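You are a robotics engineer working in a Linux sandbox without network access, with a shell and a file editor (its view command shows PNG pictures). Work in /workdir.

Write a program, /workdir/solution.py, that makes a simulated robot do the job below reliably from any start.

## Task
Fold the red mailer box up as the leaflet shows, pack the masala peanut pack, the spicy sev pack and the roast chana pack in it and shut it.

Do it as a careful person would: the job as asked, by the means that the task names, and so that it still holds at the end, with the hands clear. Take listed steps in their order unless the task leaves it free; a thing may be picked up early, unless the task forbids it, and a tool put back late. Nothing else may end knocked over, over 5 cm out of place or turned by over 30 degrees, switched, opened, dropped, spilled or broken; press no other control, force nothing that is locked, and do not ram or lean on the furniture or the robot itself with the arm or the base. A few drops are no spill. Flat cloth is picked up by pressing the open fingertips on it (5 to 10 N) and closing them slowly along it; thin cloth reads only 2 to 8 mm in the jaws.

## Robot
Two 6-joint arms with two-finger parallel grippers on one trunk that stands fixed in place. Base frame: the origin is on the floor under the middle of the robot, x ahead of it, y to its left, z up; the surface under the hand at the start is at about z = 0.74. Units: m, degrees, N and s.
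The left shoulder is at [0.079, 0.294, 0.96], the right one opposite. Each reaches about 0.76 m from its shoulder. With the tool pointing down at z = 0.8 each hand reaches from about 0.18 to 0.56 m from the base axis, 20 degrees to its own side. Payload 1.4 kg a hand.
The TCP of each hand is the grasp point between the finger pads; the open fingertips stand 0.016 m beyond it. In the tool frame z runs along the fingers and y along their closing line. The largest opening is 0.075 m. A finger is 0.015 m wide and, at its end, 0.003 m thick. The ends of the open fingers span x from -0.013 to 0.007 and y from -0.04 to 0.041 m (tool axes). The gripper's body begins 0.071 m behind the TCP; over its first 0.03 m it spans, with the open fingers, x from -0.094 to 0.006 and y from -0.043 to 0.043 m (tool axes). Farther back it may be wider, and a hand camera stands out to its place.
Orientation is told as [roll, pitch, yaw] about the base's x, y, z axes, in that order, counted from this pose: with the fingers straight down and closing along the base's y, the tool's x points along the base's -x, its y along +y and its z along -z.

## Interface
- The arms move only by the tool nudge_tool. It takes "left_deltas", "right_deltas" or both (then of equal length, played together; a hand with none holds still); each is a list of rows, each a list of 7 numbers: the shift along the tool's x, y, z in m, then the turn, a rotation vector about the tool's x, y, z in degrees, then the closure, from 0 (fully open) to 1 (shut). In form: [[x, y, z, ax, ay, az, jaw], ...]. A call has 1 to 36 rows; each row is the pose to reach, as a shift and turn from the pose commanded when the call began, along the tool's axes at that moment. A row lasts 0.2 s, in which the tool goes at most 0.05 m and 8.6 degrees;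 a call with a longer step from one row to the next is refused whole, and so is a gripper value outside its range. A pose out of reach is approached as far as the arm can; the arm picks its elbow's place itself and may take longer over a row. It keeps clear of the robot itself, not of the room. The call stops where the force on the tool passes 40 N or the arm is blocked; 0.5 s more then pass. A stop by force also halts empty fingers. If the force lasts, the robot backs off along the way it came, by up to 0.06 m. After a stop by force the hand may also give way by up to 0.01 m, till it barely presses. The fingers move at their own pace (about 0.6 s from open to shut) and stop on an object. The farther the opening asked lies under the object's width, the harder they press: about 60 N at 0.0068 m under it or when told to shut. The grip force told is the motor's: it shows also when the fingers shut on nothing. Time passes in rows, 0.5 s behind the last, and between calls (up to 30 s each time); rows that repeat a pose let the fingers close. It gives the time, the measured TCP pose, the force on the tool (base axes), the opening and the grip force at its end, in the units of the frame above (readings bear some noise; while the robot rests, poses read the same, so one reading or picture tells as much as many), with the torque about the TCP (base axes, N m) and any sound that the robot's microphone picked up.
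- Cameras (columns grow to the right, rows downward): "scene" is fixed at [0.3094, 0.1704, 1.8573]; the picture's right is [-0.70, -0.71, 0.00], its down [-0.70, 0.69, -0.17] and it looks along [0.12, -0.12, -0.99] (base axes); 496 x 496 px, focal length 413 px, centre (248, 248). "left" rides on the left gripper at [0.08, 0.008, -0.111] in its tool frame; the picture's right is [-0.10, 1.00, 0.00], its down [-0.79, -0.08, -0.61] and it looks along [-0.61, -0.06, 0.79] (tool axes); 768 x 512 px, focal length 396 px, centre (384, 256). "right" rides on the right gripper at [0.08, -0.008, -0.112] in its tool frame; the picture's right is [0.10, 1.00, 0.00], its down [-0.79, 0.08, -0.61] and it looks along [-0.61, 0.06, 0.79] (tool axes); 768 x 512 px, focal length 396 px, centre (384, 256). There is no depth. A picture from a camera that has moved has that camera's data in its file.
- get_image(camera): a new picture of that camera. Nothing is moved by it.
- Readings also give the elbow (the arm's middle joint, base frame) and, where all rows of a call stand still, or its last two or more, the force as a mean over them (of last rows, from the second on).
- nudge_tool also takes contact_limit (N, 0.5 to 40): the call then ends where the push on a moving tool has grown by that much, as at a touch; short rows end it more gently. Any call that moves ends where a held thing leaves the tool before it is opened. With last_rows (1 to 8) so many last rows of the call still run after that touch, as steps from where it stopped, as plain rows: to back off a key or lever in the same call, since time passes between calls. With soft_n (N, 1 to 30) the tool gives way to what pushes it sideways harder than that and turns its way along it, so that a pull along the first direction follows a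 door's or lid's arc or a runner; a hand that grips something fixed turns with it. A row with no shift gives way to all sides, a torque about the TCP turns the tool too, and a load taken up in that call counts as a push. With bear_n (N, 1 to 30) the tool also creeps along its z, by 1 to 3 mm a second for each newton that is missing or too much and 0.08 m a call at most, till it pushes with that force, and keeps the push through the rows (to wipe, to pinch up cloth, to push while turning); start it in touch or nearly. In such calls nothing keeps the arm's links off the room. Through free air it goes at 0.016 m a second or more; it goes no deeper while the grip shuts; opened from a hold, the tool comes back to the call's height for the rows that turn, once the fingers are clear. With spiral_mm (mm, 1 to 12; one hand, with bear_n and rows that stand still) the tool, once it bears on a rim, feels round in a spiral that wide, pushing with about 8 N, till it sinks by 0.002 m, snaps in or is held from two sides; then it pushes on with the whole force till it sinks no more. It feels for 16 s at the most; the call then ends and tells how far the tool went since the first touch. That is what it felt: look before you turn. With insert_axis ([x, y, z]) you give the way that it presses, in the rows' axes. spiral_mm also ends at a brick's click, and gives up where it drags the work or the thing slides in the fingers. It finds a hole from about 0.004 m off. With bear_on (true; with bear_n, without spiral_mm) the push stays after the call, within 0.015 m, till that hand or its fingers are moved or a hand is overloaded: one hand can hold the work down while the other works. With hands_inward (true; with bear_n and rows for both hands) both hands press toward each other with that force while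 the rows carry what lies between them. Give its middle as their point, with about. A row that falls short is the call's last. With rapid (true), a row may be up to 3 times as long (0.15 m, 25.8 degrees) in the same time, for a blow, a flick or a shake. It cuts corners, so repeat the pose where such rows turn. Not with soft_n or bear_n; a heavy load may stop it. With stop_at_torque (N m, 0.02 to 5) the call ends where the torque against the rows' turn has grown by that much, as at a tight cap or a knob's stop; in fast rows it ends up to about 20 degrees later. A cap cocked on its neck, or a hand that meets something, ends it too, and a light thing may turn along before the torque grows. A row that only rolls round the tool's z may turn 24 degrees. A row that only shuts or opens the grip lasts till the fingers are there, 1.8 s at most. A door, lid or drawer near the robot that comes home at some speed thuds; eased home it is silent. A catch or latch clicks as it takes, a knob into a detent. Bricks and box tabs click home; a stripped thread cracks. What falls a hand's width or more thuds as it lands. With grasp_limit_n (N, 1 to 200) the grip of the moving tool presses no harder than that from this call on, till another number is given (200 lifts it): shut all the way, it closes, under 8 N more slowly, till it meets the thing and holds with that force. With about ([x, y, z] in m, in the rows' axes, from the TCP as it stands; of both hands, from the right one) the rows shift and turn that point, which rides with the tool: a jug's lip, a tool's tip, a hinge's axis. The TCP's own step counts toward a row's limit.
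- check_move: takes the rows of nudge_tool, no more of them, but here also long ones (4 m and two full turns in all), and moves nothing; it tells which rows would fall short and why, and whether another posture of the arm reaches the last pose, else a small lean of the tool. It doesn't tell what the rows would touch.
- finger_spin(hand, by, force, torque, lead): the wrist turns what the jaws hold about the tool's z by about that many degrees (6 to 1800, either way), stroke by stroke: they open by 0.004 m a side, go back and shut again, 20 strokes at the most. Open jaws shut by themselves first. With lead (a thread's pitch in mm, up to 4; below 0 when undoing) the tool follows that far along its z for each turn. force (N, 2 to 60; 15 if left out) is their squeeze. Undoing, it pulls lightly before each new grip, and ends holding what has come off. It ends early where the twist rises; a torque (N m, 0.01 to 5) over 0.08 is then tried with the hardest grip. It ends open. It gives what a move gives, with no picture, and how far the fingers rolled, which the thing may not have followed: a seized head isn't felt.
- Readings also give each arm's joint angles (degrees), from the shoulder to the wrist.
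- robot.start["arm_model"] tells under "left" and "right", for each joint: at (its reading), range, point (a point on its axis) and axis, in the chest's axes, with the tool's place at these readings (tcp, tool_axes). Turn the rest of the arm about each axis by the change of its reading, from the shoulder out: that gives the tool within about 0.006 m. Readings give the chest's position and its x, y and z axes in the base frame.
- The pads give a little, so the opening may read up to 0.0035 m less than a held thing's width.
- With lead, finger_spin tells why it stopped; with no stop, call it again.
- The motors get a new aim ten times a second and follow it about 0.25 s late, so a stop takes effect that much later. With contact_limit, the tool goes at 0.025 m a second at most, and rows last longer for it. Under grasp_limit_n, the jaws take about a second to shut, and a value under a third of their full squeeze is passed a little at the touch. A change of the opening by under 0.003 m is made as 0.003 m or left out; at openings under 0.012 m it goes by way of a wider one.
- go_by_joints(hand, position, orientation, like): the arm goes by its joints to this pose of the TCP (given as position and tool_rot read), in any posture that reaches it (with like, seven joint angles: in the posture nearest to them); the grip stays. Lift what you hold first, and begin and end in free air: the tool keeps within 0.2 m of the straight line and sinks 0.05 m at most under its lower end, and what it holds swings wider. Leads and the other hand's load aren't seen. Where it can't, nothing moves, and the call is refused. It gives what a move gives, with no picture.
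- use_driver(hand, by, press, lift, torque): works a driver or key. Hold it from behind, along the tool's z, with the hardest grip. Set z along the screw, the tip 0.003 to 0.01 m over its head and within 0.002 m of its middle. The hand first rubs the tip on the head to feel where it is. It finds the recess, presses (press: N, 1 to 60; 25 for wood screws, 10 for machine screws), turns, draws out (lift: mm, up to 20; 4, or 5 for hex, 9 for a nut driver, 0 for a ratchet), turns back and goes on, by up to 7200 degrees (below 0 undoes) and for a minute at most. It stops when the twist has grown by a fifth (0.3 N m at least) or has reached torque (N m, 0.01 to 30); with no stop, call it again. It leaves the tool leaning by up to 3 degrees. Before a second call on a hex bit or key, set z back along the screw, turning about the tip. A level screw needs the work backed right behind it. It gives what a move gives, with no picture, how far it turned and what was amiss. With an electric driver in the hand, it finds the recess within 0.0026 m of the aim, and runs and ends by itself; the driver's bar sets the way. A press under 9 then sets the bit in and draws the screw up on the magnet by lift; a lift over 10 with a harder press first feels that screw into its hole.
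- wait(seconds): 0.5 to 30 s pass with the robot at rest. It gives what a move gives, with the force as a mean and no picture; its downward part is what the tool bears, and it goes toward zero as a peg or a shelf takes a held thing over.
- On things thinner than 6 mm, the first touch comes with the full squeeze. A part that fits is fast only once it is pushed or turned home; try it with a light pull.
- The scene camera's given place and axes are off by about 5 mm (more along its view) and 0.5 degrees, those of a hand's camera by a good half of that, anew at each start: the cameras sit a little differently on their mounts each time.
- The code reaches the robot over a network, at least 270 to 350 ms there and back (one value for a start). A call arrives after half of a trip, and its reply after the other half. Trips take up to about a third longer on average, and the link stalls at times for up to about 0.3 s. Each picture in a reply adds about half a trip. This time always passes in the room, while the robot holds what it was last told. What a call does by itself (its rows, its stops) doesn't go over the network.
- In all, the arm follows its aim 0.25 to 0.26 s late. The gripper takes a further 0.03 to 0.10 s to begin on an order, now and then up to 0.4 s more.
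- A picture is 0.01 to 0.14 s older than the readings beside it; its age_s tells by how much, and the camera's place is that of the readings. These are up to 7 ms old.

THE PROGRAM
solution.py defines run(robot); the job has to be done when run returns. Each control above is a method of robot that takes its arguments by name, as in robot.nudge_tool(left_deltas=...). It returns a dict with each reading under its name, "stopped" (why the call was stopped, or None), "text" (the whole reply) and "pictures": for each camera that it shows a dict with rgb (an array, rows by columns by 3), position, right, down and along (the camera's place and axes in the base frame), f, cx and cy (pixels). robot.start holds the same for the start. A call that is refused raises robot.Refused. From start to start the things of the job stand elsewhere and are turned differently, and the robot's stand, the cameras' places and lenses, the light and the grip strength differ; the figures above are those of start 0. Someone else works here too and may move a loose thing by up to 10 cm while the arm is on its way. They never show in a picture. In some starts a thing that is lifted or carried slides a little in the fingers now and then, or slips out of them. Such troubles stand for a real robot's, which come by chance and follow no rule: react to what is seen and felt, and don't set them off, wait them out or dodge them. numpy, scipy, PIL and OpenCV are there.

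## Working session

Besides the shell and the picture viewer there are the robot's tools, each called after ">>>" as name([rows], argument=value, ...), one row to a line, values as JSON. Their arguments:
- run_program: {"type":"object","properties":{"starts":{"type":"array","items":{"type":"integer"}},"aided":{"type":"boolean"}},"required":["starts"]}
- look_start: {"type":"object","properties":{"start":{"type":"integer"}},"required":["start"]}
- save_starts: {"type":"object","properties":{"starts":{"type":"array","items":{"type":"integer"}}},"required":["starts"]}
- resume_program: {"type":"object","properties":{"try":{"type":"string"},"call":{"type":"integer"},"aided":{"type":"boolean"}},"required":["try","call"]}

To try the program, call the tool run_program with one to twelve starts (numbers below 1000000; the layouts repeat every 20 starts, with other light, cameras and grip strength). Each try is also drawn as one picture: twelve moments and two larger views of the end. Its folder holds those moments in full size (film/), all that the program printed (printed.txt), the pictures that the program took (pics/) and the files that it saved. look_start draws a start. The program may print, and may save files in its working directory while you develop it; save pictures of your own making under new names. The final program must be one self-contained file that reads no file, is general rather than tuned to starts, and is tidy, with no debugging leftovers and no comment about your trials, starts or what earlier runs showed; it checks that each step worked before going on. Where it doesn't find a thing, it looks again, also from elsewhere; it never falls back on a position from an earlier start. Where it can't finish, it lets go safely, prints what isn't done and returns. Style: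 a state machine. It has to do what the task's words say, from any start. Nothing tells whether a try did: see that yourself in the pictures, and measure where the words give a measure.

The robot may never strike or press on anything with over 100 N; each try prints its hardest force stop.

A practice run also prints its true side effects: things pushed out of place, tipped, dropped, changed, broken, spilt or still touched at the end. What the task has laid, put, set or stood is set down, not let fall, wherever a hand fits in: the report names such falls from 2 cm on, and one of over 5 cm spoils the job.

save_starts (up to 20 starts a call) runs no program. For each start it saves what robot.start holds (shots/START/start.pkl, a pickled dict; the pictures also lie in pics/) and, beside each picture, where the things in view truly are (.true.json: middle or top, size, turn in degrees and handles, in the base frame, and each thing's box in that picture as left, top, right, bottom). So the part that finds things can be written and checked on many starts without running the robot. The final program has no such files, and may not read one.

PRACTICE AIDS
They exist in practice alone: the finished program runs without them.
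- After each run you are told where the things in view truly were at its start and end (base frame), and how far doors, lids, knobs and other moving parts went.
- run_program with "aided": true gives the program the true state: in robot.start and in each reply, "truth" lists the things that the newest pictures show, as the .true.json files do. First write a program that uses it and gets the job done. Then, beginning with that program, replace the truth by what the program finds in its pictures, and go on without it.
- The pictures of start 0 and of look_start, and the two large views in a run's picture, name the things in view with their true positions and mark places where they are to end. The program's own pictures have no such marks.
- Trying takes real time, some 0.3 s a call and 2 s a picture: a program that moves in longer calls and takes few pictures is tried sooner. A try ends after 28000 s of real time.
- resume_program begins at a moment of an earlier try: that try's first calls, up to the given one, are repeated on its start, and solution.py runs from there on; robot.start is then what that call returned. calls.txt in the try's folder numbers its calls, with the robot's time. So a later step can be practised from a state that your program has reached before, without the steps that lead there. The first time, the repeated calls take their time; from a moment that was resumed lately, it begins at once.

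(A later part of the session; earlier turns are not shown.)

```bash
cd /workdir; sed -n 1,330p src/d_job.py
```

```text
# ------------------------------------------------------------------------------- ways to stand

OTHER = {'left': 'right', 'right': 'left'}
HOME = {'left': Aim((390, 440, 945), tool(-62, 62), gap=OPEN), 'right': Aim((330, -215, 945), tool(62, 60), gap=OPEN)}

# Where the box is put so that the arms reach what they fold: x, y and yaw.
TURNING_PLACE = vec(390, 190)
WALL_POSE = vec(410, 114, 93)
SIDE_POSE = {'left': vec(400, 190, 12), 'right': vec(375, 190, -3)}
FLAP_POSE = {'left': vec(412, 70, 28), 'right': vec(415, 140, -20)}

# Views of the flat blank from which an arm's errors show best: azimuth, slope, roll and distance.
SURVEY = {'left': ((-80, 55, -20, 370), (-100, 95, 20, 310), (-10, 90, 0, 310), (100, 110, 10, 320)),
          'right': ((90, 55, 0, 390), (60, 50, -90, 340), (50, 70, -20, 320), (110, 35, 90, 370))}
PLACES_IN_BOX = dict(zip(TINTS, (33, -33, 0)))
UPRIGHT, SHUT = {'front': 90, 'back': 90.5}, {'lid': 91, 'tuck': 88}


def gaze(point, azimuth, slope, roll, distance):
    """The aim at which a hand's camera has the point in view, clear of the fingers."""
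    return Aim(point, tool(azimuth, slope, roll), vec(80, 0, -111) + distance * vec(-sind(26), 0, cosd(26)), gap=OPEN)


def steep(hand, points):
    """The steepest way in which the hand easily points at all these places."""
    azimuth = heading(np.mean(points, 0) - foot(hand))
    for slope in range(85, 34, -5):
        if all(leeway(hand, Aim(p + z * EZ, tool(azimuth, slope))) > 14 for p in points for z in (0, 40)):
            return tool(azimuth, slope)
    raise Trouble(f'the box is beyond the reach of the {hand} hand')


def scoop(hand, lean, tilt=24, yaw=0):
    """The tool as it comes at the hand's wall from outside, leaning back to get under it."""
    return rot(EZ, SIDE[hand] * yaw) @ rot(EY, SIDE[hand] * lean) @ tool(-90, 90 - tilt)


def lower_pad(hand):
    return vec(5, SIDE[hand] * OPEN / 2, 16)


def pack_grip(place, yaw):
    """The turn with the least sideways lean in which the right hand reaches a lying pack."""
    choices = []
    for azimuth, cost in ((yaw % 180, 0), (yaw % 180 - 180, 12)):
        along = vec(cosd(azimuth), sind(azimuth), 0)
        outward = np.sign(np.cross(along, EZ) @ (place - foot('right')))
        for lean in range(0, 50, 3):
            R = rot(along, -outward * lean) @ tool(azimuth, 65)
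            if all(leeway('right', Aim(place + z * EZ, R)) > 8 for z in (0, 80)):
                choices.append((lean + cost, R))
    if not choices:
        raise Trouble('a pack lies out of reach')
    return min(choices, key=lambda choice: choice[0])[1]


def require(condition, complaint):
    if not condition:
        raise Trouble(complaint)


class Job:
    """The moves that fold and pack the box; each step begins and ends with both hands free."""

    def __init__(self, robot):
        self.arms, self.box = Arms(robot), Box(0, 0, 0)
        self.eyes = Eyes(robot, self.arms, self.box)
        self.found, self.pressed, self.packed, self.repeats = False, set(), set(), 0

    # ---- what has been seen and heard

    def is_at(self, pose, within):
        return np.linalg.norm((self.box.pose - pose) * (1, 1, 1.5)) < within

    def is_folded(self, **least):
        return all(self.box.angles[name.replace('_', ' ')] > angle for name, angle in least.items())

    def is_closed(self, side):
        outer, top, inner = (self.box.angles[f'{side} {part}'] for part in ('outer', 'top', 'inner'))
        return self.is_locked(side) or (outer > 80 and top + inner > 165)

    def is_locked(self, side):
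        return self.arms.clicks >= (2 if side == 'left' else 4)

    def is_tuck_in(self):
        return self.is_folded(lid=65, tuck=72)

    def is_shut(self):
        return self.is_tuck_in() and self.is_folded(lid=86)

    # ---- small moves

    def park(self, *hands):
        self.arms.swing(**{hand: [HOME[hand]] for hand in hands or HANDS})

    def inspect(self, slip=5):
        self.park()
        if self.found:
            self.eyes.look('scene', *HANDS, slip=slip)

    def confirm(self, hand):
        require(self.eyes.look('scene', hand) < 15, 'the box has been moved')

    def hover(self, hand, *aims):
        """Go to a place above the box and make sure that the box is still where it was."""
        self.arms.swing(**{hand: aims})
        self.confirm(hand)

    def press(self, force, confirm=False, **spots):
        """Set the shut fingertips down and lean on them."""
        arms = self.arms
        arms.swing(**{hand: [aim.shifted(45 * EZ, gap=0)] for hand, aim in spots.items()})
        if confirm:
            self.confirm(next(iter(spots)))
        arms.play({hand: [aim.shifted(12 * EZ), aim.shifted(-4 * EZ, push=-EZ, pace=4)]
                   for hand, aim in spots.items()}, pace=15)
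        for share in (0.5, 1):
            arms.play({hand: [arms.here(hand, push=-share * force * EZ)] for hand in spots}, pace=12)

    def lift(self, *hands, by=45):
        """Take the weight off the fingertips and raise them."""
        self.arms.play({hand: [self.arms.here(hand).shifted(z * EZ) for z in (0, 12, by)] for hand in hands}, pace=20)

    def lean(self, hand, force, pace=12):
        self.arms.move(hand, self.arms.here(hand, push=-force * EZ), pace=pace)

    def pinch(self, hand, force):
        self.arms.jaws(hand, 0, force)
        require(self.arms.width(hand) > 1, f'the {hand} hand has missed the card')

    def let_go(self, hand):
        self.lean(hand, 0, 15)
        self.arms.jaws(hand, 30)
        clear = self.arms.aim[hand].shifted(70 * EZ)
        self.arms.move(hand, clear, clear.shifted(self.box.R @ vec(-20, SIDE[hand] * 45, 35)))

    def back_off(self):
        """After trouble: let go, draw the hands out and up, and look at the box afresh."""
        arms, eyes = self.arms, self.eyes
        for hand in HANDS:
            arms.settle(hand)
            arms.jaws(hand, min(OPEN, max(arms.width(hand) + 10, 15)))
        for hand in HANDS:
            here = arms.here(hand)
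            out = here.shifted(-50 * here.R[:, 2])
            arms.move(hand, out, out.shifted(max(0, TABLE + 200 - out.point[2]) * EZ), pace=20)
        eyes.doubt.update({name: max(doubt, 12) for name, doubt in eyes.doubt.items() if doubt > 2})
        self.inspect(slip=15)

    # ---- finding the box and bringing it where it is needed

    def find_blank(self):
        self.park()
        for camera in ('scene', *HANDS):
            try:
                return self.eyes.find_blank(camera)
            except Trouble:
                continue
        raise Trouble('no camera shows the flat box')

    def survey(self):
        """Look at the blank from all round, which shows how each arm and its camera are off."""
        self.find_blank()
        for hand in HANDS:
            views = []
            for view in SURVEY[hand]:
                aim = gaze(self.box.origin, *view)
                if leeway(hand, aim) > 2:
                    self.arms.swing(**{hand: [aim]})
                    self.eyes.look(hand, slip=8)
                    views.append(self.eyes.views[hand])
            require(views, f'the box is beyond the reach of the {hand} hand')
            self.eyes.find_fingers(views)
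            self.park(hand)
        self.found = True

    def shove(self, poses):
        """Slide and turn the flat blank through these poses under two pressing fingertips."""
        box = self.box
        poses = np.vstack([box.pose] + [np.linspace(a, b, 2 + int(np.linalg.norm((b - a) * (1, 1, 2)) / 20))[1:]
                                        for a, b in zip([box.pose] + poses, poses)])
        grip = rot(EZ, -(box.pose[2] + poses[-1, 2]) / 2) @ vec(0, 105, 0)
        tracks = {hand: np.array([Box(*pose).world(SIDE[hand] * grip + CARD * EZ) for pose in poses])
                  for hand in HANDS}
        self.press(12, True, **{hand: Aim(track[0], steep(hand, track)) for hand, track in tracks.items()})
        self.arms.play({hand: [self.arms.aim[hand].shifted((p - track[0]), push=12 * (0.5 * unit(way) - EZ))
                               for p, way in zip(track, np.gradient(track, axis=0))]
                        for hand, track in tracks.items()}, pace=60)
        self.lift(*HANDS)
        box.place(*poses[-1])
        self.eyes.look('scene', 'left', slip=20)

    def place_blank(self):
        """Turn the blank in strokes, clear of the tray, till its lid points to the left."""
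        for _ in range(6):
            if self.is_at(WALL_POSE, 14):
                return
            now, left = self.box.pose[2], WALL_POSE[2] - self.box.pose[2]
            then = now + np.clip(left + np.clip(left, -5, 5), -55, 55)
            poses = [vec(*TURNING_PLACE, now + 1), vec(*TURNING_PLACE, min(then, 80))] if now < 70 else []
            self.shove(poses + [vec(*WALL_POSE[:2], then)] * int(then > 80))

    def carry(self, hand, goal):
        """Slide the box to a pose by the wall that the hand pinches."""
        box, held = self.box, self.arms.aim[hand]
        grip, R = box.local(held.point), box.R.T @ held.R
        self.arms.move(hand, *[Box(*pose).aim(grip, R) for pose in np.linspace(box.pose, goal, 7)[1:]],
                       pace=25, bend=6)
        box.place(*goal)
        self.eyes.look('scene', OTHER[hand], slip=10, tilt=1)

    def carry_by_front(self, pose):
        arms, box, R, grip = self.arms, self.box, rot(EY, -11) @ tool(-90, 84), vec(-64, 25, 38)
        over = [box.aim((130, 0, 270), tool(-90, 60))] * int(box.pose[2] > 45)
        self.hover('left', *over, box.aim(grip + (10, 0, 190), tool(-90, 66)), box.aim(grip + (-8, 0, 120), R, gap=60))
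        arms.move('left', box.aim(grip + (-8, 0, 45), R), box.aim(grip, R), pace=20)
        self.pinch('left', 25)
        self.eyes.expect({'front': 78}, 6)
        self.carry('left', pose)
        arms.jaws('left', 38)
        arms.move('left', box.aim(grip + (-15, 0, 90), R), box.aim(grip + (-10, 60, 170), R))
        if pose[2] > 45:
            arms.swing(left=[box.aim((130, 0, 270), tool(-90, 60))])

    def at_side(self, hand, z, **more):
        """The aim that has a finger on either side of the hand's side wall."""
        return self.box.aim((8, SIDE[hand] * 89.7, z), tool(0, 65), **more)

    def straddle(self, hand, z):
        aside = self.box.R @ vec(-30, SIDE[hand] * 20, 0)
        self.hover(hand, self.at_side(hand, 170, gap=38).shifted(aside), self.at_side(hand, 95, gap=38))
        self.arms.move(hand, self.at_side(hand, 60), self.at_side(hand, z), pace=20)

    def carry_by_side(self, pose):
        self.straddle('left', 27)
        self.pinch('left', 40)
        self.carry('left', pose)

    def bring_box(self, pose):
        """See to it that the box stands at a pose, by the means that its shape allows."""
        if pose is None or self.is_at(pose, 28) or self.is_folded(back=80, lid=15):
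            return
        if self.is_closed('left'):
            self.carry_by_side(pose)
            self.let_go('left')
        elif self.is_folded(front=55):
            self.carry_by_front(pose)
        else:
            self.place_blank()
        self.inspect()
        require(self.is_at(pose, 40), 'the box does not go where it is needed')

    # ---- front and back wall

    def round_wall(self, hand, angle, radius, push=0, lean=52, gap=0):
        """The aim that has the fingertip behind the hand's wall when that stands at an angle."""
        out = SIDE[hand] * EX
        along, normal = out * cosd(angle) + EZ * sind(angle), EZ * cosd(angle) - out * sind(angle)
        return self.box.aim(HALF_X * out + (0, 20, CARD / 2) + radius * along - 4 * normal, scoop(hand, lean),
                            push * normal, at=lower_pad(hand) if gap else TIP, gap=gap)

    def wall_angle(self, hand):
        """The angle of the hand's wall, from where the fingertip behind it is."""
        x, _, z = self.box.local(self.arms.where(hand)) * (SIDE[hand], 1, 1) - (HALF_X, 0, CARD / 2)
        return (heading((x, z)) + np.degrees(4 / max(np.hypot(x, z), 10))) % 360

    def drive(self, hand, first, last, aim, push):
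        """Sweep a wall up to an angle, pushing harder for as long as the finger lags; return the push."""
        for _ in range(4):
            angles = np.linspace(first, last, int(abs(last - first) / 12) + 2)[1:]
            self.arms.move(hand, *[aim(angle, push) for angle in angles], pace=18)
            first = self.wall_angle(hand)
            if last - first < 5 or push >= 12:
                break
            push = min(12, push + 0.16 * (last - first))
        return push

    def overfold(self, hand, first, push, forces, goal, radius):
        """Fold a wall so far over the base that it springs back to upright."""
        def aim(angle, push, radius=52):
            return self.round_wall(hand, angle, radius, push, np.interp(angle, (90, 150), (52, 30)))

        self.drive(hand, first, 126, aim, push)
        for force in forces:
            self.arms.move(hand, aim(min(self.wall_angle(hand) + 5, 160), force, radius), pace=10)
            if self.wall_angle(hand) > goal + 3 * self.repeats:
                break
        self.arms.move(hand, aim(140, 0), aim(115, 0), self.round_wall(hand, 80, 60),
                       self.round_wall(hand, 50, 110), pace=20)

    def feel_table(self, point, R):
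        """Touch the table with the left hand's lower pad, and return the height that it reads there."""
        def aim(z, **more):
            return self.box.aim(point + z * EZ, R, at=lower_pad('left'), **more)

        self.arms.swing(left=[aim(45, gap=OPEN)])
        self.arms.move('left', aim(12), aim(-4, push=-EZ, pace=4), pace=15, rest=1)
        return self.box.local(self.arms.where('left'))[2] * EZ

    def tuck_edge(self, angles=()):
        R, t = self.box.panel('tuck', angles)
        return R @ vec(289, 20, 0) + t

    def flick(self):
        """Lift the tuck flap's edge by friction on one corner of a pad, so far that it stays up a little."""
        arms, box, pad, edge = self.arms, self.box, lower_pad('left'), self.tuck_edge()
        level = self.feel_table(edge * (1, 1, 0) + 14 * EX, scoop('left', 10, 24, 13))
        arms.move('left', box.aim(edge * (1, 1, 0) + level, scoop('left', 10, 24, 13), (-8, 0, -1.5), at=pad), pace=7)
        beside, aims = box.local(arms.where('left')) - edge, []
        for back, lid, tuck, lift in ((3, 5, 3, 1), (5, 11, 6, 1.6), (6, 19, 8, 2.2), (6, 27, 8, 2.5)):
            angles = {'back': back, 'lid': lid, 'tuck': tuck}
            R, push = scoop('left', 10 + 0.3 * (back + lid + tuck), 24, 13), box.panel('tuck', angles)[0] @ (-8, 0, lift)
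            aims.append(box.aim(self.tuck_edge(angles) + beside, R, push, at=pad))
        self.eyes.expect({'back': 0}, 1)
        self.eyes.expect({'lid': 6, 'tuck': 0}, 5)
        if beside[0] > -14:
            arms.move('left', *aims)
        here = box.local(arms.where('left'))
        arms.move('left', box.aim(here, scoop('left', 25), at=pad),
                  box.aim((330, 20, max(0.7 * here[2], 30)), scoop('left', 35), at=pad))
        self.eyes.look('scene', 'left')

    def raise_lid(self, first, last, radius):
        """With the lower finger under the tuck flap, swing the lid and the back wall up."""
        self.arms.move('left', *[self.round_wall('left', angle, np.interp(angle, (15, 50), radius), 1.2, 55, OPEN)
                                 for angle in np.linspace(first, last, int((last - first) / 12) + 1)], pace=25)

    def prop_lid(self):
```

```bash
cd /workdir; sed -n 330,640p src/d_job.py
```

```text
    def prop_lid(self):
        """Bend the back crease so that the lid stands off the table."""
        arms, box = self.arms, self.box
        self.press(23, True, right=box.aim((-30, 20, CARD), scoop('right', 30, 15)))
        for _ in range(4):
            if self.tuck_edge()[2] < 7:
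                self.flick()
        require(self.tuck_edge()[2] > 5, 'the tuck flap does not come off the table')
        level = self.feel_table(vec(309, 20, 0), scoop('left', 57))
        level += np.clip(self.tuck_edge()[2] / 2 - 3, 0.5, 10) * EZ
        arms.move('left', *[box.aim(vec(x, 20, 0) + level, scoop('left', 57), at=lower_pad('left'))
                            for x in (309, 260)], pace=8)
        self.eyes.expect({'back': 14, 'lid': 9}, 7)
        self.raise_lid(8, 58 + 4 * self.repeats, (200, 200))
        arms.move('left', *[self.round_wall('left', angle, radius, gap=OPEN)
                            for angle, radius in ((35, 205), (20, 220), (20, 255), (35, 275))])
        self.lift('right')

    def scoop_front(self):
        """Tip the blank over its propped back wall, get under the front wall and raise it."""
        arms, box = self.arms, self.box

        def aim(angle, radius, push=0):
            return self.round_wall('right', angle, radius, push, gap=OPEN)

        spot, R = box.panel('back')[0] @ vec(45, 20, 0) + HALF_X * EX, scoop('left', 5, 15)
        self.hover('left', box.aim(spot + 90 * EZ, R, gap=0))
        arms.move('left', box.aim(spot + 12 * EZ, R), box.aim((*spot[:2], 4), R, -5 * EZ, pace=6))
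        arms.swing(right=[aim(25, 130)])
        arms.move('right', aim(11, 82), aim(16, 45), pace=20)
        self.lift('left', by=60)
        self.press(24, left=box.aim((20, 10, CARD), scoop('left', 36, 15)))
        self.eyes.expect({'front': 86, 'left front ear': -25, 'right front ear': -25})
        push = self.drive('right', 16, 72, lambda angle, push: aim(angle, 48, push * min(1, angle / 30)), 6)
        arms.move('right', aim(45, 50), aim(24, 70), aim(24, 95))
        return push

    def fold_front(self):
        arms, box = self.arms, self.box
        if self.is_folded(front=25):
            push = 5.5
            self.press(24, True, left=box.aim((20, 10, CARD), scoop('left', 36, 15)))
            self.eyes.expect({'front': 86, 'left front ear': -25, 'right front ear': -25})
            arms.swing(right=[self.round_wall('right', 25, 130)])
        else:
            push = self.scoop_front() - 1
        arms.move('right', self.round_wall('right', 24, 95, lean=48), self.round_wall('right', 22, 58, lean=50))
        self.overfold('right', 25, push, (10, 13, 16, 19, 22, 25), 154, 52)
        self.lift('left', by=90)

    def fold_back(self):
        """Fold the back wall, while the right hand holds the base down and leans out of the lid's way."""
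        arms, box, eyes, angle = self.arms, self.box, self.eyes, self.box.angles['back']

        def leaning(lean, force):
            return upright.but(R=box.R @ scoop('right', lean, 22), push=-force * EZ)

        arms.swing(left=[self.round_wall('left', min(angle, 40), 275, gap=OPEN)])
        self.hover('right', box.aim((-100, 20, 150), scoop('right', 20, 22), gap=0),
                   box.aim((-18, 0, 95), scoop('right', 4, 22)))
        self.press(24, right=box.aim((-18, 0, CARD), scoop('right', 0, 22)))
        upright = arms.aim['right']
        eyes.expect({'front': 66, 'left front ear': -15, 'right front ear': -15}, 10)
        arms.move('right', leaning(32, 24))
        eyes.look('scene', 'left')
        eyes.expect({'back': 85, 'lid': -35, 'left back ear': -38, 'right back ear': -38})
        eyes.expect({'front': 70, 'left front ear': -16, 'right front ear': -16}, 10)
        if angle < 50:
            slope = max(15, angle + 0.6 * box.angles['lid'])
            arms.move('left', *[self.round_wall('left', slope - 10, radius, 0, 55, OPEN) for radius in (245, 172)])
            self.raise_lid(slope, 110, (172, 184))
            arms.move('left', *[self.round_wall('left', *at, gap=OPEN) for at in ((85, 190), (55, 200), (42, 245))])
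        arms.move('left', *[self.round_wall('left', *at, lean=57) for at in ((38, 245), (30, 130), (42, 58))])
        self.overfold('left', 50, 6.5, (14, 19, 23, 26, 29, 32, 34), 163, 59)
        arms.move('right', leaning(32, 15), leaning(40, 15), pace=15, rest=2)
        arms.move('right', leaning(0, 12), bend=5)
        self.lift('right', by=100)
        arms.swing(left=[box.aim((260, 20, 130), scoop('left', 45))])

    # ---- ears and side walls

    def hold_front(self, angle):
        """Pinch the front wall with the right hand, set it to an angle and lean on it."""
        def aim(height, **more):
            wall = rot(EY, angle - 90)
            return self.box.aim(vec(-HALF_X, -55, CARD / 2) + wall @ (height * EZ), wall @ tool(90, 56), **more)

        self.hover('right', aim(120, gap=52))
        self.arms.move('right', aim(80), aim(32), pace=20)
        self.pinch('right', 30)
        self.lean('right', 15)
        self.eyes.expect({'front': angle}, min(4, self.eyes.doubt['front'] + 1))

    def fold_ear(self, hand, wall):
        """Fold an ear so far in that it springs back to lie along the side."""
        s, end, name = SIDE[hand], 1 if wall == 'back' else -1, f'{hand} {wall} ear'

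        def aim(angle, push=0, radius=40, up=0):
            along, normal = vec(-end * sind(angle), s * cosd(angle), 0), vec(-end * cosd(angle), -s * sind(angle), 0)
            if wall == 'back':
                R = tool(-s * np.interp(angle, (-45, 20, 155), (82, 80, 72)), np.interp(angle, (20, 155), (34, 44)),
                         s * np.interp(angle, (10, 120), (-75, 0)))
            else:
                R = tool(-s * np.interp(angle, (-45, 60, 155), (74, 92, 105)), 42)
            return self.box.aim(vec(end * HALF_X, s * 89.8, 22 + up) + radius * along - 4 * normal, R,
                                push * normal, gap=0)

        for _ in range(3):
            if self.box.angles[name] > 70:
                return
            first = min(self.box.angles[name], 0) - (40 if wall == 'back' else 28)
            start, outward = aim(first, 0, 50), self.box.R @ (s * EY)
            self.eyes.expect({name: 85}, 10)
            self.arms.swing(**{hand: [start.shifted(55 * outward + 40 * EZ, gap=0)]})
            self.arms.move(hand, start.shifted(40 * outward + 8 * EZ), start, pace=25)
            self.arms.move(hand, *[aim(angle, 2.2) for angle in np.linspace(first + 25, 156, 13)], pace=18)
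            self.arms.move(hand, aim(130), aim(100), aim(75, 0, 45), aim(60, 0, 95, 25), pace=22)
            self.arms.swing(**{hand: [self.box.aim((0, s * 210, 75), tool(-s * 85, 60), gap=OPEN)]})
            self.eyes.look('scene', hand)
        require(self.box.angles[name] > 70, f'the {name} does not stay in')

    def straighten_walls(self):
        """Nudge the back wall and tilt the held front wall upright, or the side won't close over their ears."""
        arms, box = self.arms, self.box

        def aim(x, y, z=36, push=0):
            return box.aim((x, y, z), tool(-82, 34, -75), -push * EX, gap=0)

        arms.swing(left=[aim(40, 190, 70), aim(90, 150, 45)])
        arms.move('left', aim(85, 76), aim(60, 76, push=3), pace=20, rest=1)
        arms.move('left', aim(80, 76), aim(85, 150, 45), aim(40, 190, 70), pace=20)
        arms.move('right', arms.aim['right'].turned(box.world((-HALF_X, 0, CARD / 2)), rot(box.R @ EY, 5)))

    def roll_side(self, hand):
        """Raise the side, while the other hand holds the box, and roll it over the ears."""
        arms, box, s, holder = self.arms, self.box, SIDE[hand], OTHER[hand]

        def leaning(lean):
            return rot(EX, -s * lean) @ tool(0, 65)

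        def under(outer, top, inner, push, lean, gap):
            R, t = box.panel(f'{hand} inner', {f'{hand} outer': outer, f'{hand} top': top, f'{hand} inner': inner})
            return box.aim(R @ vec(0, s * 210, -5) + t, leaning(lean), push * R[:, 2],
                           at=(0, -s * gap / 2, 16), gap=gap)

        def astride(y, z, gap, angle, push):
            return box.aim((8, s * y, z), leaning(0), push * vec(0, -s * cosd(angle), -sind(angle)),
                           at=(0, -s * gap / 2, 16), gap=gap)

        level = arms.here(holder)
        held = level.but(push=-15 * EZ)
        arms.swing(**{hand: [box.aim((20, s * 275, 70), leaning(52), gap=0)]})
        arms.move(holder, level, level.turned(box.world((0, -s * HALF_Y, 0)), rot(box.R @ EX, s * 13)), pace=15)
        arms.move(hand, box.aim((0, s * 255, 38), leaning(52)), box.aim((0, s * 205, 32), leaning(52)), pace=20)
        arms.move(holder, level, held, pace=15)
        arms.move(hand, *[under(a, 8, 8, 1.6, np.interp(a, (30, 90), (52, 15)), np.interp(a, (55, 90), (0, OPEN)))
                          for a in np.linspace(25, 90, 6)], pace=20)
        arms.move(hand, *[under(90, top, 13, 2.5, lean, OPEN) for top, lean in ((25, 8), (45, 3), (65, 0))], pace=15)
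        arms.move(hand, astride(43, 68, 75, 90, 2.5), astride(44, 52, 72, 110, 2.5), pace=8)
        arms.move(hand, *[astride(*row) for row in (
            (46, 46, 56, 117, 2.5), (51, 36, 47, 130, 2.5), (55, 28, 42, 141, 2.5), (60, 19, 37, 151, 2),
            (66, 11, 31, 159, 2))], pace=4, rest=1)
        arms.move(hand, astride(76, 10, 18, 170, 2), astride(85, 10, 9.6, 180, 0).but(gap=0), pace=4, rest=2)
        arms.move(hand, self.at_side(hand, 12))
        thickness = arms.width(hand)
        arms.jaws(hand, thickness + 14)
        require(6 < thickness < 11, f'the {hand} side does not close')

    def seat_tabs(self, hand):
        """Pinch the side lightly, which brings its tabs over their slots, and draw it down till they click."""
        for height, force in ((30, 9), (22, 9), (30, 14)):
            if not self.is_locked(hand):
                self.arms.move(hand, self.at_side(hand, height, gap=22), pace=20)
                self.pinch(hand, force)
                self.lean(hand, 10, 8)
                self.lean(hand, 19, 5)
                self.lean(hand, 0, 15)
                self.arms.jaws(hand, 22)
        self.arms.move(hand, self.at_side(hand, 30, gap=30), self.at_side(hand, 110))

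    def close_side(self, hand):
        """Fold the ears in, roll the side over them and seat it."""
        if hand == 'left':
            self.hold_front(82)
        else:
            self.carry_by_side(SIDE_POSE['right'])
            self.lean('left', 15)
        self.fold_ear(hand, 'back')
        self.fold_ear(hand, 'front')
        if hand == 'left':
            self.straighten_walls()
        closed = {f'{hand} outer': 90, f'{hand} top': 85, f'{hand} inner': 95,
                  f'{hand} front ear': 90, f'{hand} back ear': 90}
        self.eyes.expect(closed)
        self.eyes.expect({'front': 88, 'back': 88}, 1.5)
        self.roll_side(hand)
        self.eyes.know(closed, 0.5)
        self.seat_tabs(hand)
        self.let_go(OTHER[hand])

    def touch_top(self, hand, aim):
        """Set the fingertips on top of the hand's side; aim gives their aim for a place and height."""
        self.hover(hand, aim(12, 150).shifted(self.box.R @ vec(-30, 0, 0)), aim(0, 105))
        for across in (0, -5, 5, -10):
            self.arms.move(hand, aim(across, 82), aim(across, 60).but(push=-EZ, pace=4), pace=20, rest=1)
            if self.box.local(self.arms.where(hand))[2] > 64:
                return
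            self.arms.move(hand, aim(across, 82), pace=20)
        raise Trouble(f'the top of the {hand} side is not to be felt')

    def press_side(self, hand):
        """Press on top of the side, so that its tabs go all the way home."""
        if not self.is_locked(hand):
            self.straddle(hand, 30)
            self.seat_tabs(hand)
        self.touch_top(hand, lambda across, z: self.box.aim((8, SIDE[hand] * (87 + across), z), tool(0, 72), gap=5))
        for force in (10, 20, 28):
            self.lean(hand, force)
        self.lift(hand)
        if self.is_locked(hand):
            self.pressed.add(hand)
        if self.is_locked('right'):
            self.eyes.know(UPRIGHT, 0.7)

    # ---- the flaps of the lid

    def on_lid(self, panel, angles, point, R, push=(0, 0, 0), **more):
        """An aim in a panel's flat coordinates, with the tool turned as if the panel stood upright."""
        frame, shift = self.box.panel(panel, angles)
        return self.box.aim(frame @ vec(*point) + shift, frame @ rot(EY, 90) @ R, frame @ vec(*push), **more)

    def wring(self, hand, aim, first, most, rest):
        """Pinch a flap, turn it over its crease and let it come back to where it rests."""
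        arms = self.arms
        arms.swing(**{hand: [aim(first, 70).but(gap=52)]})
        arms.move(hand, aim(first), pace=30)
        self.pinch(hand, 30)
        arms.move(hand, *map(aim, np.r_[np.linspace(first, most, 15)[1:], np.linspace(most, rest, 7)[1:]]))
        arms.jaws(hand, 22)
        arms.move(hand, aim(rest, 52), pace=30)

    def fold_wing(self, hand):
        """Fold a wing so far onto the lid that it springs back to square."""
        arms, s, name, R = self.arms, SIDE[hand], f'{hand} wing', tool(-SIDE[hand] * 88, 13)

        def held(angle, out=0):
            return self.on_lid(name, {name: angle}, (184, s * (110 + out), CARD / 2), tool(-s * 90, 18))

        def astride(angle, gap, push=0, radius=39):
            along, normal = vec(0, s * cosd(angle), sind(angle)), vec(0, -s * sind(angle), cosd(angle))
            return self.on_lid('lid', {}, vec(184, s * 81.6, CARD / 2) + radius * along - CARD / 2 * normal, R,
                               push * normal, at=(0, -np.sign(R[0, 1]) * gap / 2, 16), gap=gap)

        self.eyes.expect({name: 88}, 12)
        self.eyes.expect({'lid': self.box.angles['lid']}, 8)
        if self.box.angles[name] < 30:
            self.wring(hand, held, self.box.angles[name], 95, 50)
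            arms.move(hand, astride(20, 50, 0, 85), pace=25)
        else:
            arms.swing(**{hand: [astride(20, 50, 0, 85)]})
        arms.move(hand, astride(25, 50, 0, 55), pace=25)
        arms.move(hand, *[astride(*row) for row in (
            (45, 60, 0), (60, 62, 0.5), (75, 62, 1), (90, 58, 2), (105, 52, 2.5), (120, 44, 2), (135, 36, 1.5),
            (150, 26, 1), (168, 12, 0))], pace=12, rest=2)
        deeper = self.on_lid('lid', {}, (184, s * 40, CARD), R, gap=10 if self.repeats else 13.5)
        arms.move(hand, astride(150, 30), deeper.but(gap=30), deeper, pace=12, rest=2)
        arms.move(hand, astride(150, 35), astride(120, 60), astride(90, 70), astride(70, 70, 0, 50),
                  astride(35, 70, 0, 88), pace=22)

    def fold_right_wing(self):
        self.carry_by_side(FLAP_POSE['right'])
        self.lean('left', 12)
        self.fold_wing('right')
        self.park('right')
        self.carry('left', FLAP_POSE['left'])
        self.let_go('left')

    def fold_left_wing(self):
        self.hold_front(90)
        self.fold_wing('left')
        self.let_go('right')

    def fold_tuck(self):
        lid = self.box.angles['lid']

        def held(angle, out=0):
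            return self.on_lid('tuck', {'tuck': angle, 'lid': np.interp(angle, (0, 70), (lid, -28))},
                               (254 + out * sind(25), 54 + out * cosd(25), CARD / 2), tool(-90, 25))

        self.hold_front(90)
        self.eyes.expect({'tuck': 52})
        self.eyes.expect({'lid': lid}, 8)
        self.wring('left', held, self.box.angles['tuck'], 105, 54)
        self.let_go('right')

    def press_tuck(self):
        """Crease the tuck flap further, yet only so far that it will spring against the front wall and hold the lid.

        The flat side of the fingers presses on its edge, straight towards the lid's crease, so the lid stays put.
        """
        arms, box = self.arms, self.box
        start = vec(box.angles['lid'], box.angles['tuck'])

        def aim(share, push=0, over=0):
            R, t = box.panel('tuck', zip(('lid', 'tuck'), start + share * (vec(-41, 119) - start)))
            return box.aim(R @ vec(289, 0, 0) + t + over * EZ, tool(0, 13), push * tool(0, 13)[:, 0],
                           at=(6.5, 0, -45), gap=0)

        self.hover('right', aim(0, over=40).shifted(box.R @ vec(-110, 0, 0), gap=0))
        self.eyes.expect({'lid': -34, 'tuck': 60}, 8)
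        arms.move('right', aim(0, over=30), aim(0, over=5), pace=25)
```

```bash
cd /workdir; sed -n 640,890p src/d_job.py
```

```text
        arms.move('right', aim(0, over=30), aim(0, over=5), pace=25)
        arms.move('right', *[aim(share, 1 + 3.5 * share) for share in np.linspace(0, 1, 6)], pace=10, rest=1)
        for push in (5.5, 7, 8.5):
            if arms.where('right')[2] > aim(1).point[2] + 2:
                arms.move('right', aim(1, push), pace=8, rest=1)
        depth = arms.where('right')[2] - aim(1).point[2]
        arms.move('right', aim(0.8, 2), aim(0.5, 1), aim(0.1), aim(0.1, over=30), pace=15)
        arms.move('right', arms.aim['right'].shifted(box.R @ vec(-110, 0, 10)))
        require(depth < 10, 'the tuck flap does not give')
        self.pressed.add('tuck')

    # ---- packing

    def find_pack(self, name):
        """Find a pack, and look at it closely from a side that shows all of it."""
        for camera in ('scene', 'right', 'left'):
            view = self.eyes.take(camera)
            places = pack_spot(name, view, view.eye(self.eyes.errors))[0]
            if len(places) > 300:
                break
        require(len(places) > 300, f'the {name} is not to be seen')
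        for azimuth, slope in ((80, 80), (45, 85), (100, 60), (10, 85)):
            aim = gaze(places.mean(0), azimuth, slope, 0, 300)
            if leeway('right', aim) > 2:
                self.arms.swing(right=[aim])
                view = self.eyes.take('right')
                pose = pack_pose(name, view, view.eye(self.eyes.errors))
                if pose:
                    return pose
        raise Trouble(f'the {name} is not in plain view')

    def pick(self, name):
        arms, (place, yaw) = self.arms, self.find_pack(name)
        grip = Aim(place + 5 * EZ, pack_grip(place, yaw))
        arms.swing(right=[grip.shifted(85 * EZ, gap=64)])
        view = self.eyes.take('right')
        again = pack_pose(name, view, view.eye(self.eyes.errors))
        if again:
            require(np.linalg.norm(again[0] - place) < 15, f'the {name} has been moved')
            grip = grip.but(point=again[0] + 5 * EZ)
        arms.move('right', grip.shifted(27 * EZ), grip.but(pace=7), pace=25, rest=1)
        arms.jaws('right', 0, 16)
        require(abs(arms.width('right') - 41) < 5, f'the {name} is not between the fingers')
        arms.move('right', grip.shifted(15 * EZ, pace=8), grip.shifted(110 * EZ), holding=True)

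    def in_box(self, y, z, **more):
        """The aim that leads the right hand into the box, past its lid."""
        return self.box.aim((np.interp(z, (20, 80, 125), (3, -4, -30)), y, z), rot(EX, y / 8) @ tool(0, 65), **more)

    def is_on_floor(self):
        return self.box.local(self.arms.where('right'))[2] < 15

    def reach_floor(self, y, **how):
        """Go down into the box, feeling for room to either side; return the place where the hand is down."""
        places = y + vec(0, 0, -7, 7, -14, 14, 0)
        self.arms.move('right', self.in_box(y, 80), pace=25, **how)
        for last, y in zip(places, places[1:]):
            self.arms.move('right', self.in_box(last, 33), self.in_box(y, 33),
                           self.in_box(y, CARD + 4, push=-1.5 * EZ, pace=7), pace=25, rest=1, **how)
            if self.is_on_floor():
                break
        return y

    def leave_box(self, y):
        self.arms.move('right', self.in_box(y, 35, pace=10), self.in_box(y, 80), self.in_box(y, 125))

    def stow(self, name):
        arms = self.arms
        self.hover('right', self.in_box(PLACES_IN_BOX[name], 125))
        require(arms.width('right') > 30, f'the {name} has slipped from the fingers')
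        y = self.reach_floor(PLACES_IN_BOX[name], holding=True)
        arms.jaws('right', arms.width('right') + 7)
        self.leave_box(y)

    def make_room(self):
        """Spread the two packs in the box apart with the backs of the fingers."""
        self.hover('right', self.in_box(0, 125, gap=0))
        y = self.reach_floor(0)
        if self.is_on_floor():
            self.arms.move('right', *[self.in_box(y * share, CARD + 4, gap=gap) for share, gap in (
                (1, 12), (0.7, 20), (0.4, 28), (0, 36), (0, 44), (0, 52), (0, 52), (0, 44))])
        self.leave_box(0)

    def is_in_box(self, name):
        self.arms.swing(right=[gaze(self.box.origin, 50, 78, 0, 290)])
        view = self.eyes.take('right')
        places = pack_spot(name, view, view.eye(self.eyes.errors))[0]
        return len(places) > 300 and np.all(np.abs(self.box.local(places.mean(0))[:2]) < (45, 80))

    def pack(self, name):
        if not (self.repeats and self.is_in_box(name)):
            if not PLACES_IN_BOX[name]:
                self.make_room()
            self.park('right')
            self.pick(name)
            self.stow(name)
            require(self.is_in_box(name), f'the {name} is not in the box')
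        self.packed.add(name)

    # ---- shutting

    def hold_side(self):
        """Hold the box down by the top of its right side, leaning out of the lid's way."""
        box = self.box
        self.touch_top('right', lambda across, z: box.aim((15, -87.5 - across, z), rot(EX, 35) @ tool(0, 75), gap=0))
        self.lean('right', 10)
        self.lean('right', 22)
        require(box.local(self.arms.where('right'))[2] > 58, 'the finger has slid off the right side')

    def leave_side(self):
        here, out = self.arms.here('right'), self.box.R @ vec(0, -1, 1.2)
        self.arms.move('right', here, here.shifted(10 * out), here.shifted(70 * out), pace=20)

    def fork(self, lid, tuck, reach, off=0):
        """The aim that has one fingertip of the left hand on the tuck flap and the other on the lid.

        They push with what the two creases take. reach is the first one's distance from the corner.
        """
        (R, t), (S, u) = (self.box.panel(name, {'lid': lid, 'tuck': tuck}) for name in ('tuck', 'lid'))
        short = np.interp(tuck, (70, 114), (20, 29))
        front = R @ vec(230.7 + reach, -25, 0) + t
        span = S @ vec(230.7 - short, -25, 0) + u - front
        gap, tilt = np.linalg.norm(span), min(-heading(span[::2]), np.interp(lid, (-32, -8), (0, 36)))
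        on_tuck = (not off) * 3 * max(tuck - 60, 0) / reach
        on_lid = (lid > -15) * max(0, 130 - on_tuck * (reach + 109 * cosd(tuck))) / (109 - short)
        return self.box.aim(front - off * R[:, 2], rot(EY, tilt) @ tool(-90, np.interp(lid, (0, 50), (40, 55))),
                            on_tuck * R[:, 2] + on_lid * S[:, 2], at=(5, -gap / 2, 16), gap=gap)

    def follow(self, hand, aims):
        """Go through the aims one by one, and make up for how far the hand is pushed off them."""
        extra = np.zeros(3)
        for aim in aims:
            for _ in range(3):
                self.arms.move(hand, aim.shifted(extra, gap=aim.gap), pace=12)
                lag = aim.point - self.arms.where(hand)
                extra = np.clip(extra + 0.7 * lag, -18, 18)
                if np.linalg.norm(lag) < 5:
                    break

    def feel_front(self):
        """Touch the front wall with the fork; return how far beyond its aims the hand gets, across that wall."""
        arms, box, fork = self.arms, self.box, self.fork(59, 114, 36)

        def aim(x, y, z, push=0):
            return fork.but(point=box.world((x, y, z)), push=box.R @ (push * EX), gap=fork.gap)

        self.hover('left', aim(-78, 80, 130))
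        arms.move('left', aim(-75, -25, 100), aim(-75, -25, 56), pace=25)
        arms.move('left', aim(-HALF_X, -25, 56, 3), pace=5, rest=1)
        beyond = -HALF_X - CARD / 2 - box.local(arms.where('left'))[0]
        arms.move('left', aim(-75, -25, 56), aim(-75, -25, 100), aim(-78, 80, 130), pace=25)
        require(abs(beyond) < 15, 'the front wall is not where it is seen')
        return box.R @ EX * beyond

    def lead_tuck_in(self):
        """Swing the lid down in the fork of the fingers, which bends the tuck flap in behind the front wall."""
        beyond, lid, tuck = self.feel_front(), self.box.angles['lid'], self.box.angles['tuck']
        self.eyes.expect(SHUT, 12)
        aims = [self.fork(lid, tuck, 38, off=22), self.fork(lid, tuck, 38)]
        self.arms.swing(left=[aims[0].shifted(self.box.R @ vec(*by), gap=aims[0].gap)
                              for by in ((-110, 150, 60), (0, 110, 55), (0, 0, 35))])
        for angle, bend, reach in ((-20, 71, 38), (-8, 77, 39), (4, 82, 40), (15, 88, 40), (25, 96, 39), (35, 104, 38),
                                   (44, 112, 37), (52, 114, 37), (59, 114, 36), (67, 111, 33)):
            if angle > min(lid, 25):
                aim = self.fork(angle, max(bend, tuck), reach)
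                aims.append(aim.shifted(-beyond * np.interp(angle, (-10, 40), (0, 1)), gap=aim.gap))
        self.follow('left', aims)

    def shut(self):
        arms, box = self.arms, self.box

        def on_top(lid, push, gap=OPEN):
            R, t = box.panel('lid', {'lid': lid})
            return box.aim(R @ vec(197, -25, -1) + t, rot(EY, -12) @ tool(-90, 55), push * R[:, 2],
                           at=(0, gap / 2, 16), gap=gap)

        self.hold_side()
        if self.is_tuck_in():
            self.eyes.expect(SHUT, 12)
            arms.swing(left=[on_top(70, 0).shifted(60 * EZ, gap=OPEN)])
        else:
            self.lead_tuck_in()
        arms.move('left', on_top(72, 3, 60), on_top(80, 4), on_top(88, 6), pace=8)
        arms.move('left', on_top(90, 12), pace=8, rest=2)
        arms.move('left', on_top(88, 0), on_top(70, 0), on_top(70, 0).shifted(60 * EZ, pace=30), pace=8)
        self.leave_side()
        self.eyes.know(UPRIGHT, 0.4)
        arms.swing(**{hand: [gaze(box.origin + 45 * EZ, -SIDE[hand] * 75, 45, 0, 340)] for hand in HANDS})
        self.eyes.look('scene', *HANDS)


# ------------------------------------------------------------------------------- state machine

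# A state has the pose that the box is brought to first, what is then done, and the test that it is done.
State = namedtuple('State', 'name pose act is_done')


def side_states(side):
    return (State(f'close the {side} side', SIDE_POSE[side] if side == 'left' else None,
                  lambda job: job.close_side(side), lambda job: job.is_closed(side)),
            State(f'lock the {side} side', SIDE_POSE[side],
                  lambda job: job.press_side(side), lambda job: side in job.pressed))


def pack_state(name):
    return State(f'pack the {name}', FLAP_POSE['left'], lambda job: job.pack(name), lambda job: name in job.packed)


STATES = (
    State('find the blank', None, Job.survey, lambda job: job.found),
    State('prop the lid up', WALL_POSE, Job.prop_lid, lambda job: job.is_folded(back=7) or job.is_folded(front=25)),
    State('fold the front wall', WALL_POSE, Job.fold_front,
          lambda job: job.is_folded(front=79) or job.is_folded(back=50)),
    State('fold the back wall', WALL_POSE, Job.fold_back,
          lambda job: job.is_folded(back=82 if job.box.pose[2] > 45 else 50)),
    *side_states('left'),
    *side_states('right'),
    State('fold the right wing', None, Job.fold_right_wing, lambda job: job.is_folded(right_wing=78)),
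    State('fold the left wing', FLAP_POSE['left'], Job.fold_left_wing, lambda job: job.is_folded(left_wing=78)),
    State('fold the tuck flap', FLAP_POSE['left'], Job.fold_tuck, lambda job: job.is_folded(tuck=30)),
    State('crease the tuck flap', FLAP_POSE['left'], Job.press_tuck, lambda job: 'tuck' in job.pressed),
    *map(pack_state, TINTS),
    State('shut the lid', FLAP_POSE['left'], Job.shut, Job.is_shut))
BACK_OFF = State('back off', None, Job.back_off, None)
TRIES = 4


def run(robot):
    """Always take up the first state that is not done; after trouble, back off and look first."""
    job, tries, state = Job(robot), Counter(), STATES[0]
    while state and tries[state.name] < TRIES:
        job.repeats = tries[state.name]
        tries[state.name] += 1
        try:
            job.bring_box(state.pose)
            state.act(job)
            if state is not BACK_OFF:
                job.inspect()
        except Trouble as trouble:
            print(f'Trouble while trying to {state.name}: {trouble}')
            state = BACK_OFF
        else:
            tries[BACK_OFF.name] = 0
            state = next((state for state in STATES if not state.is_done(job)), None)
    left = [state.name for state in STATES if not state.is_done(job)]
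    print('Not done: ' + ', '.join(left) if left else 'The box is folded, packed and shut.')
```

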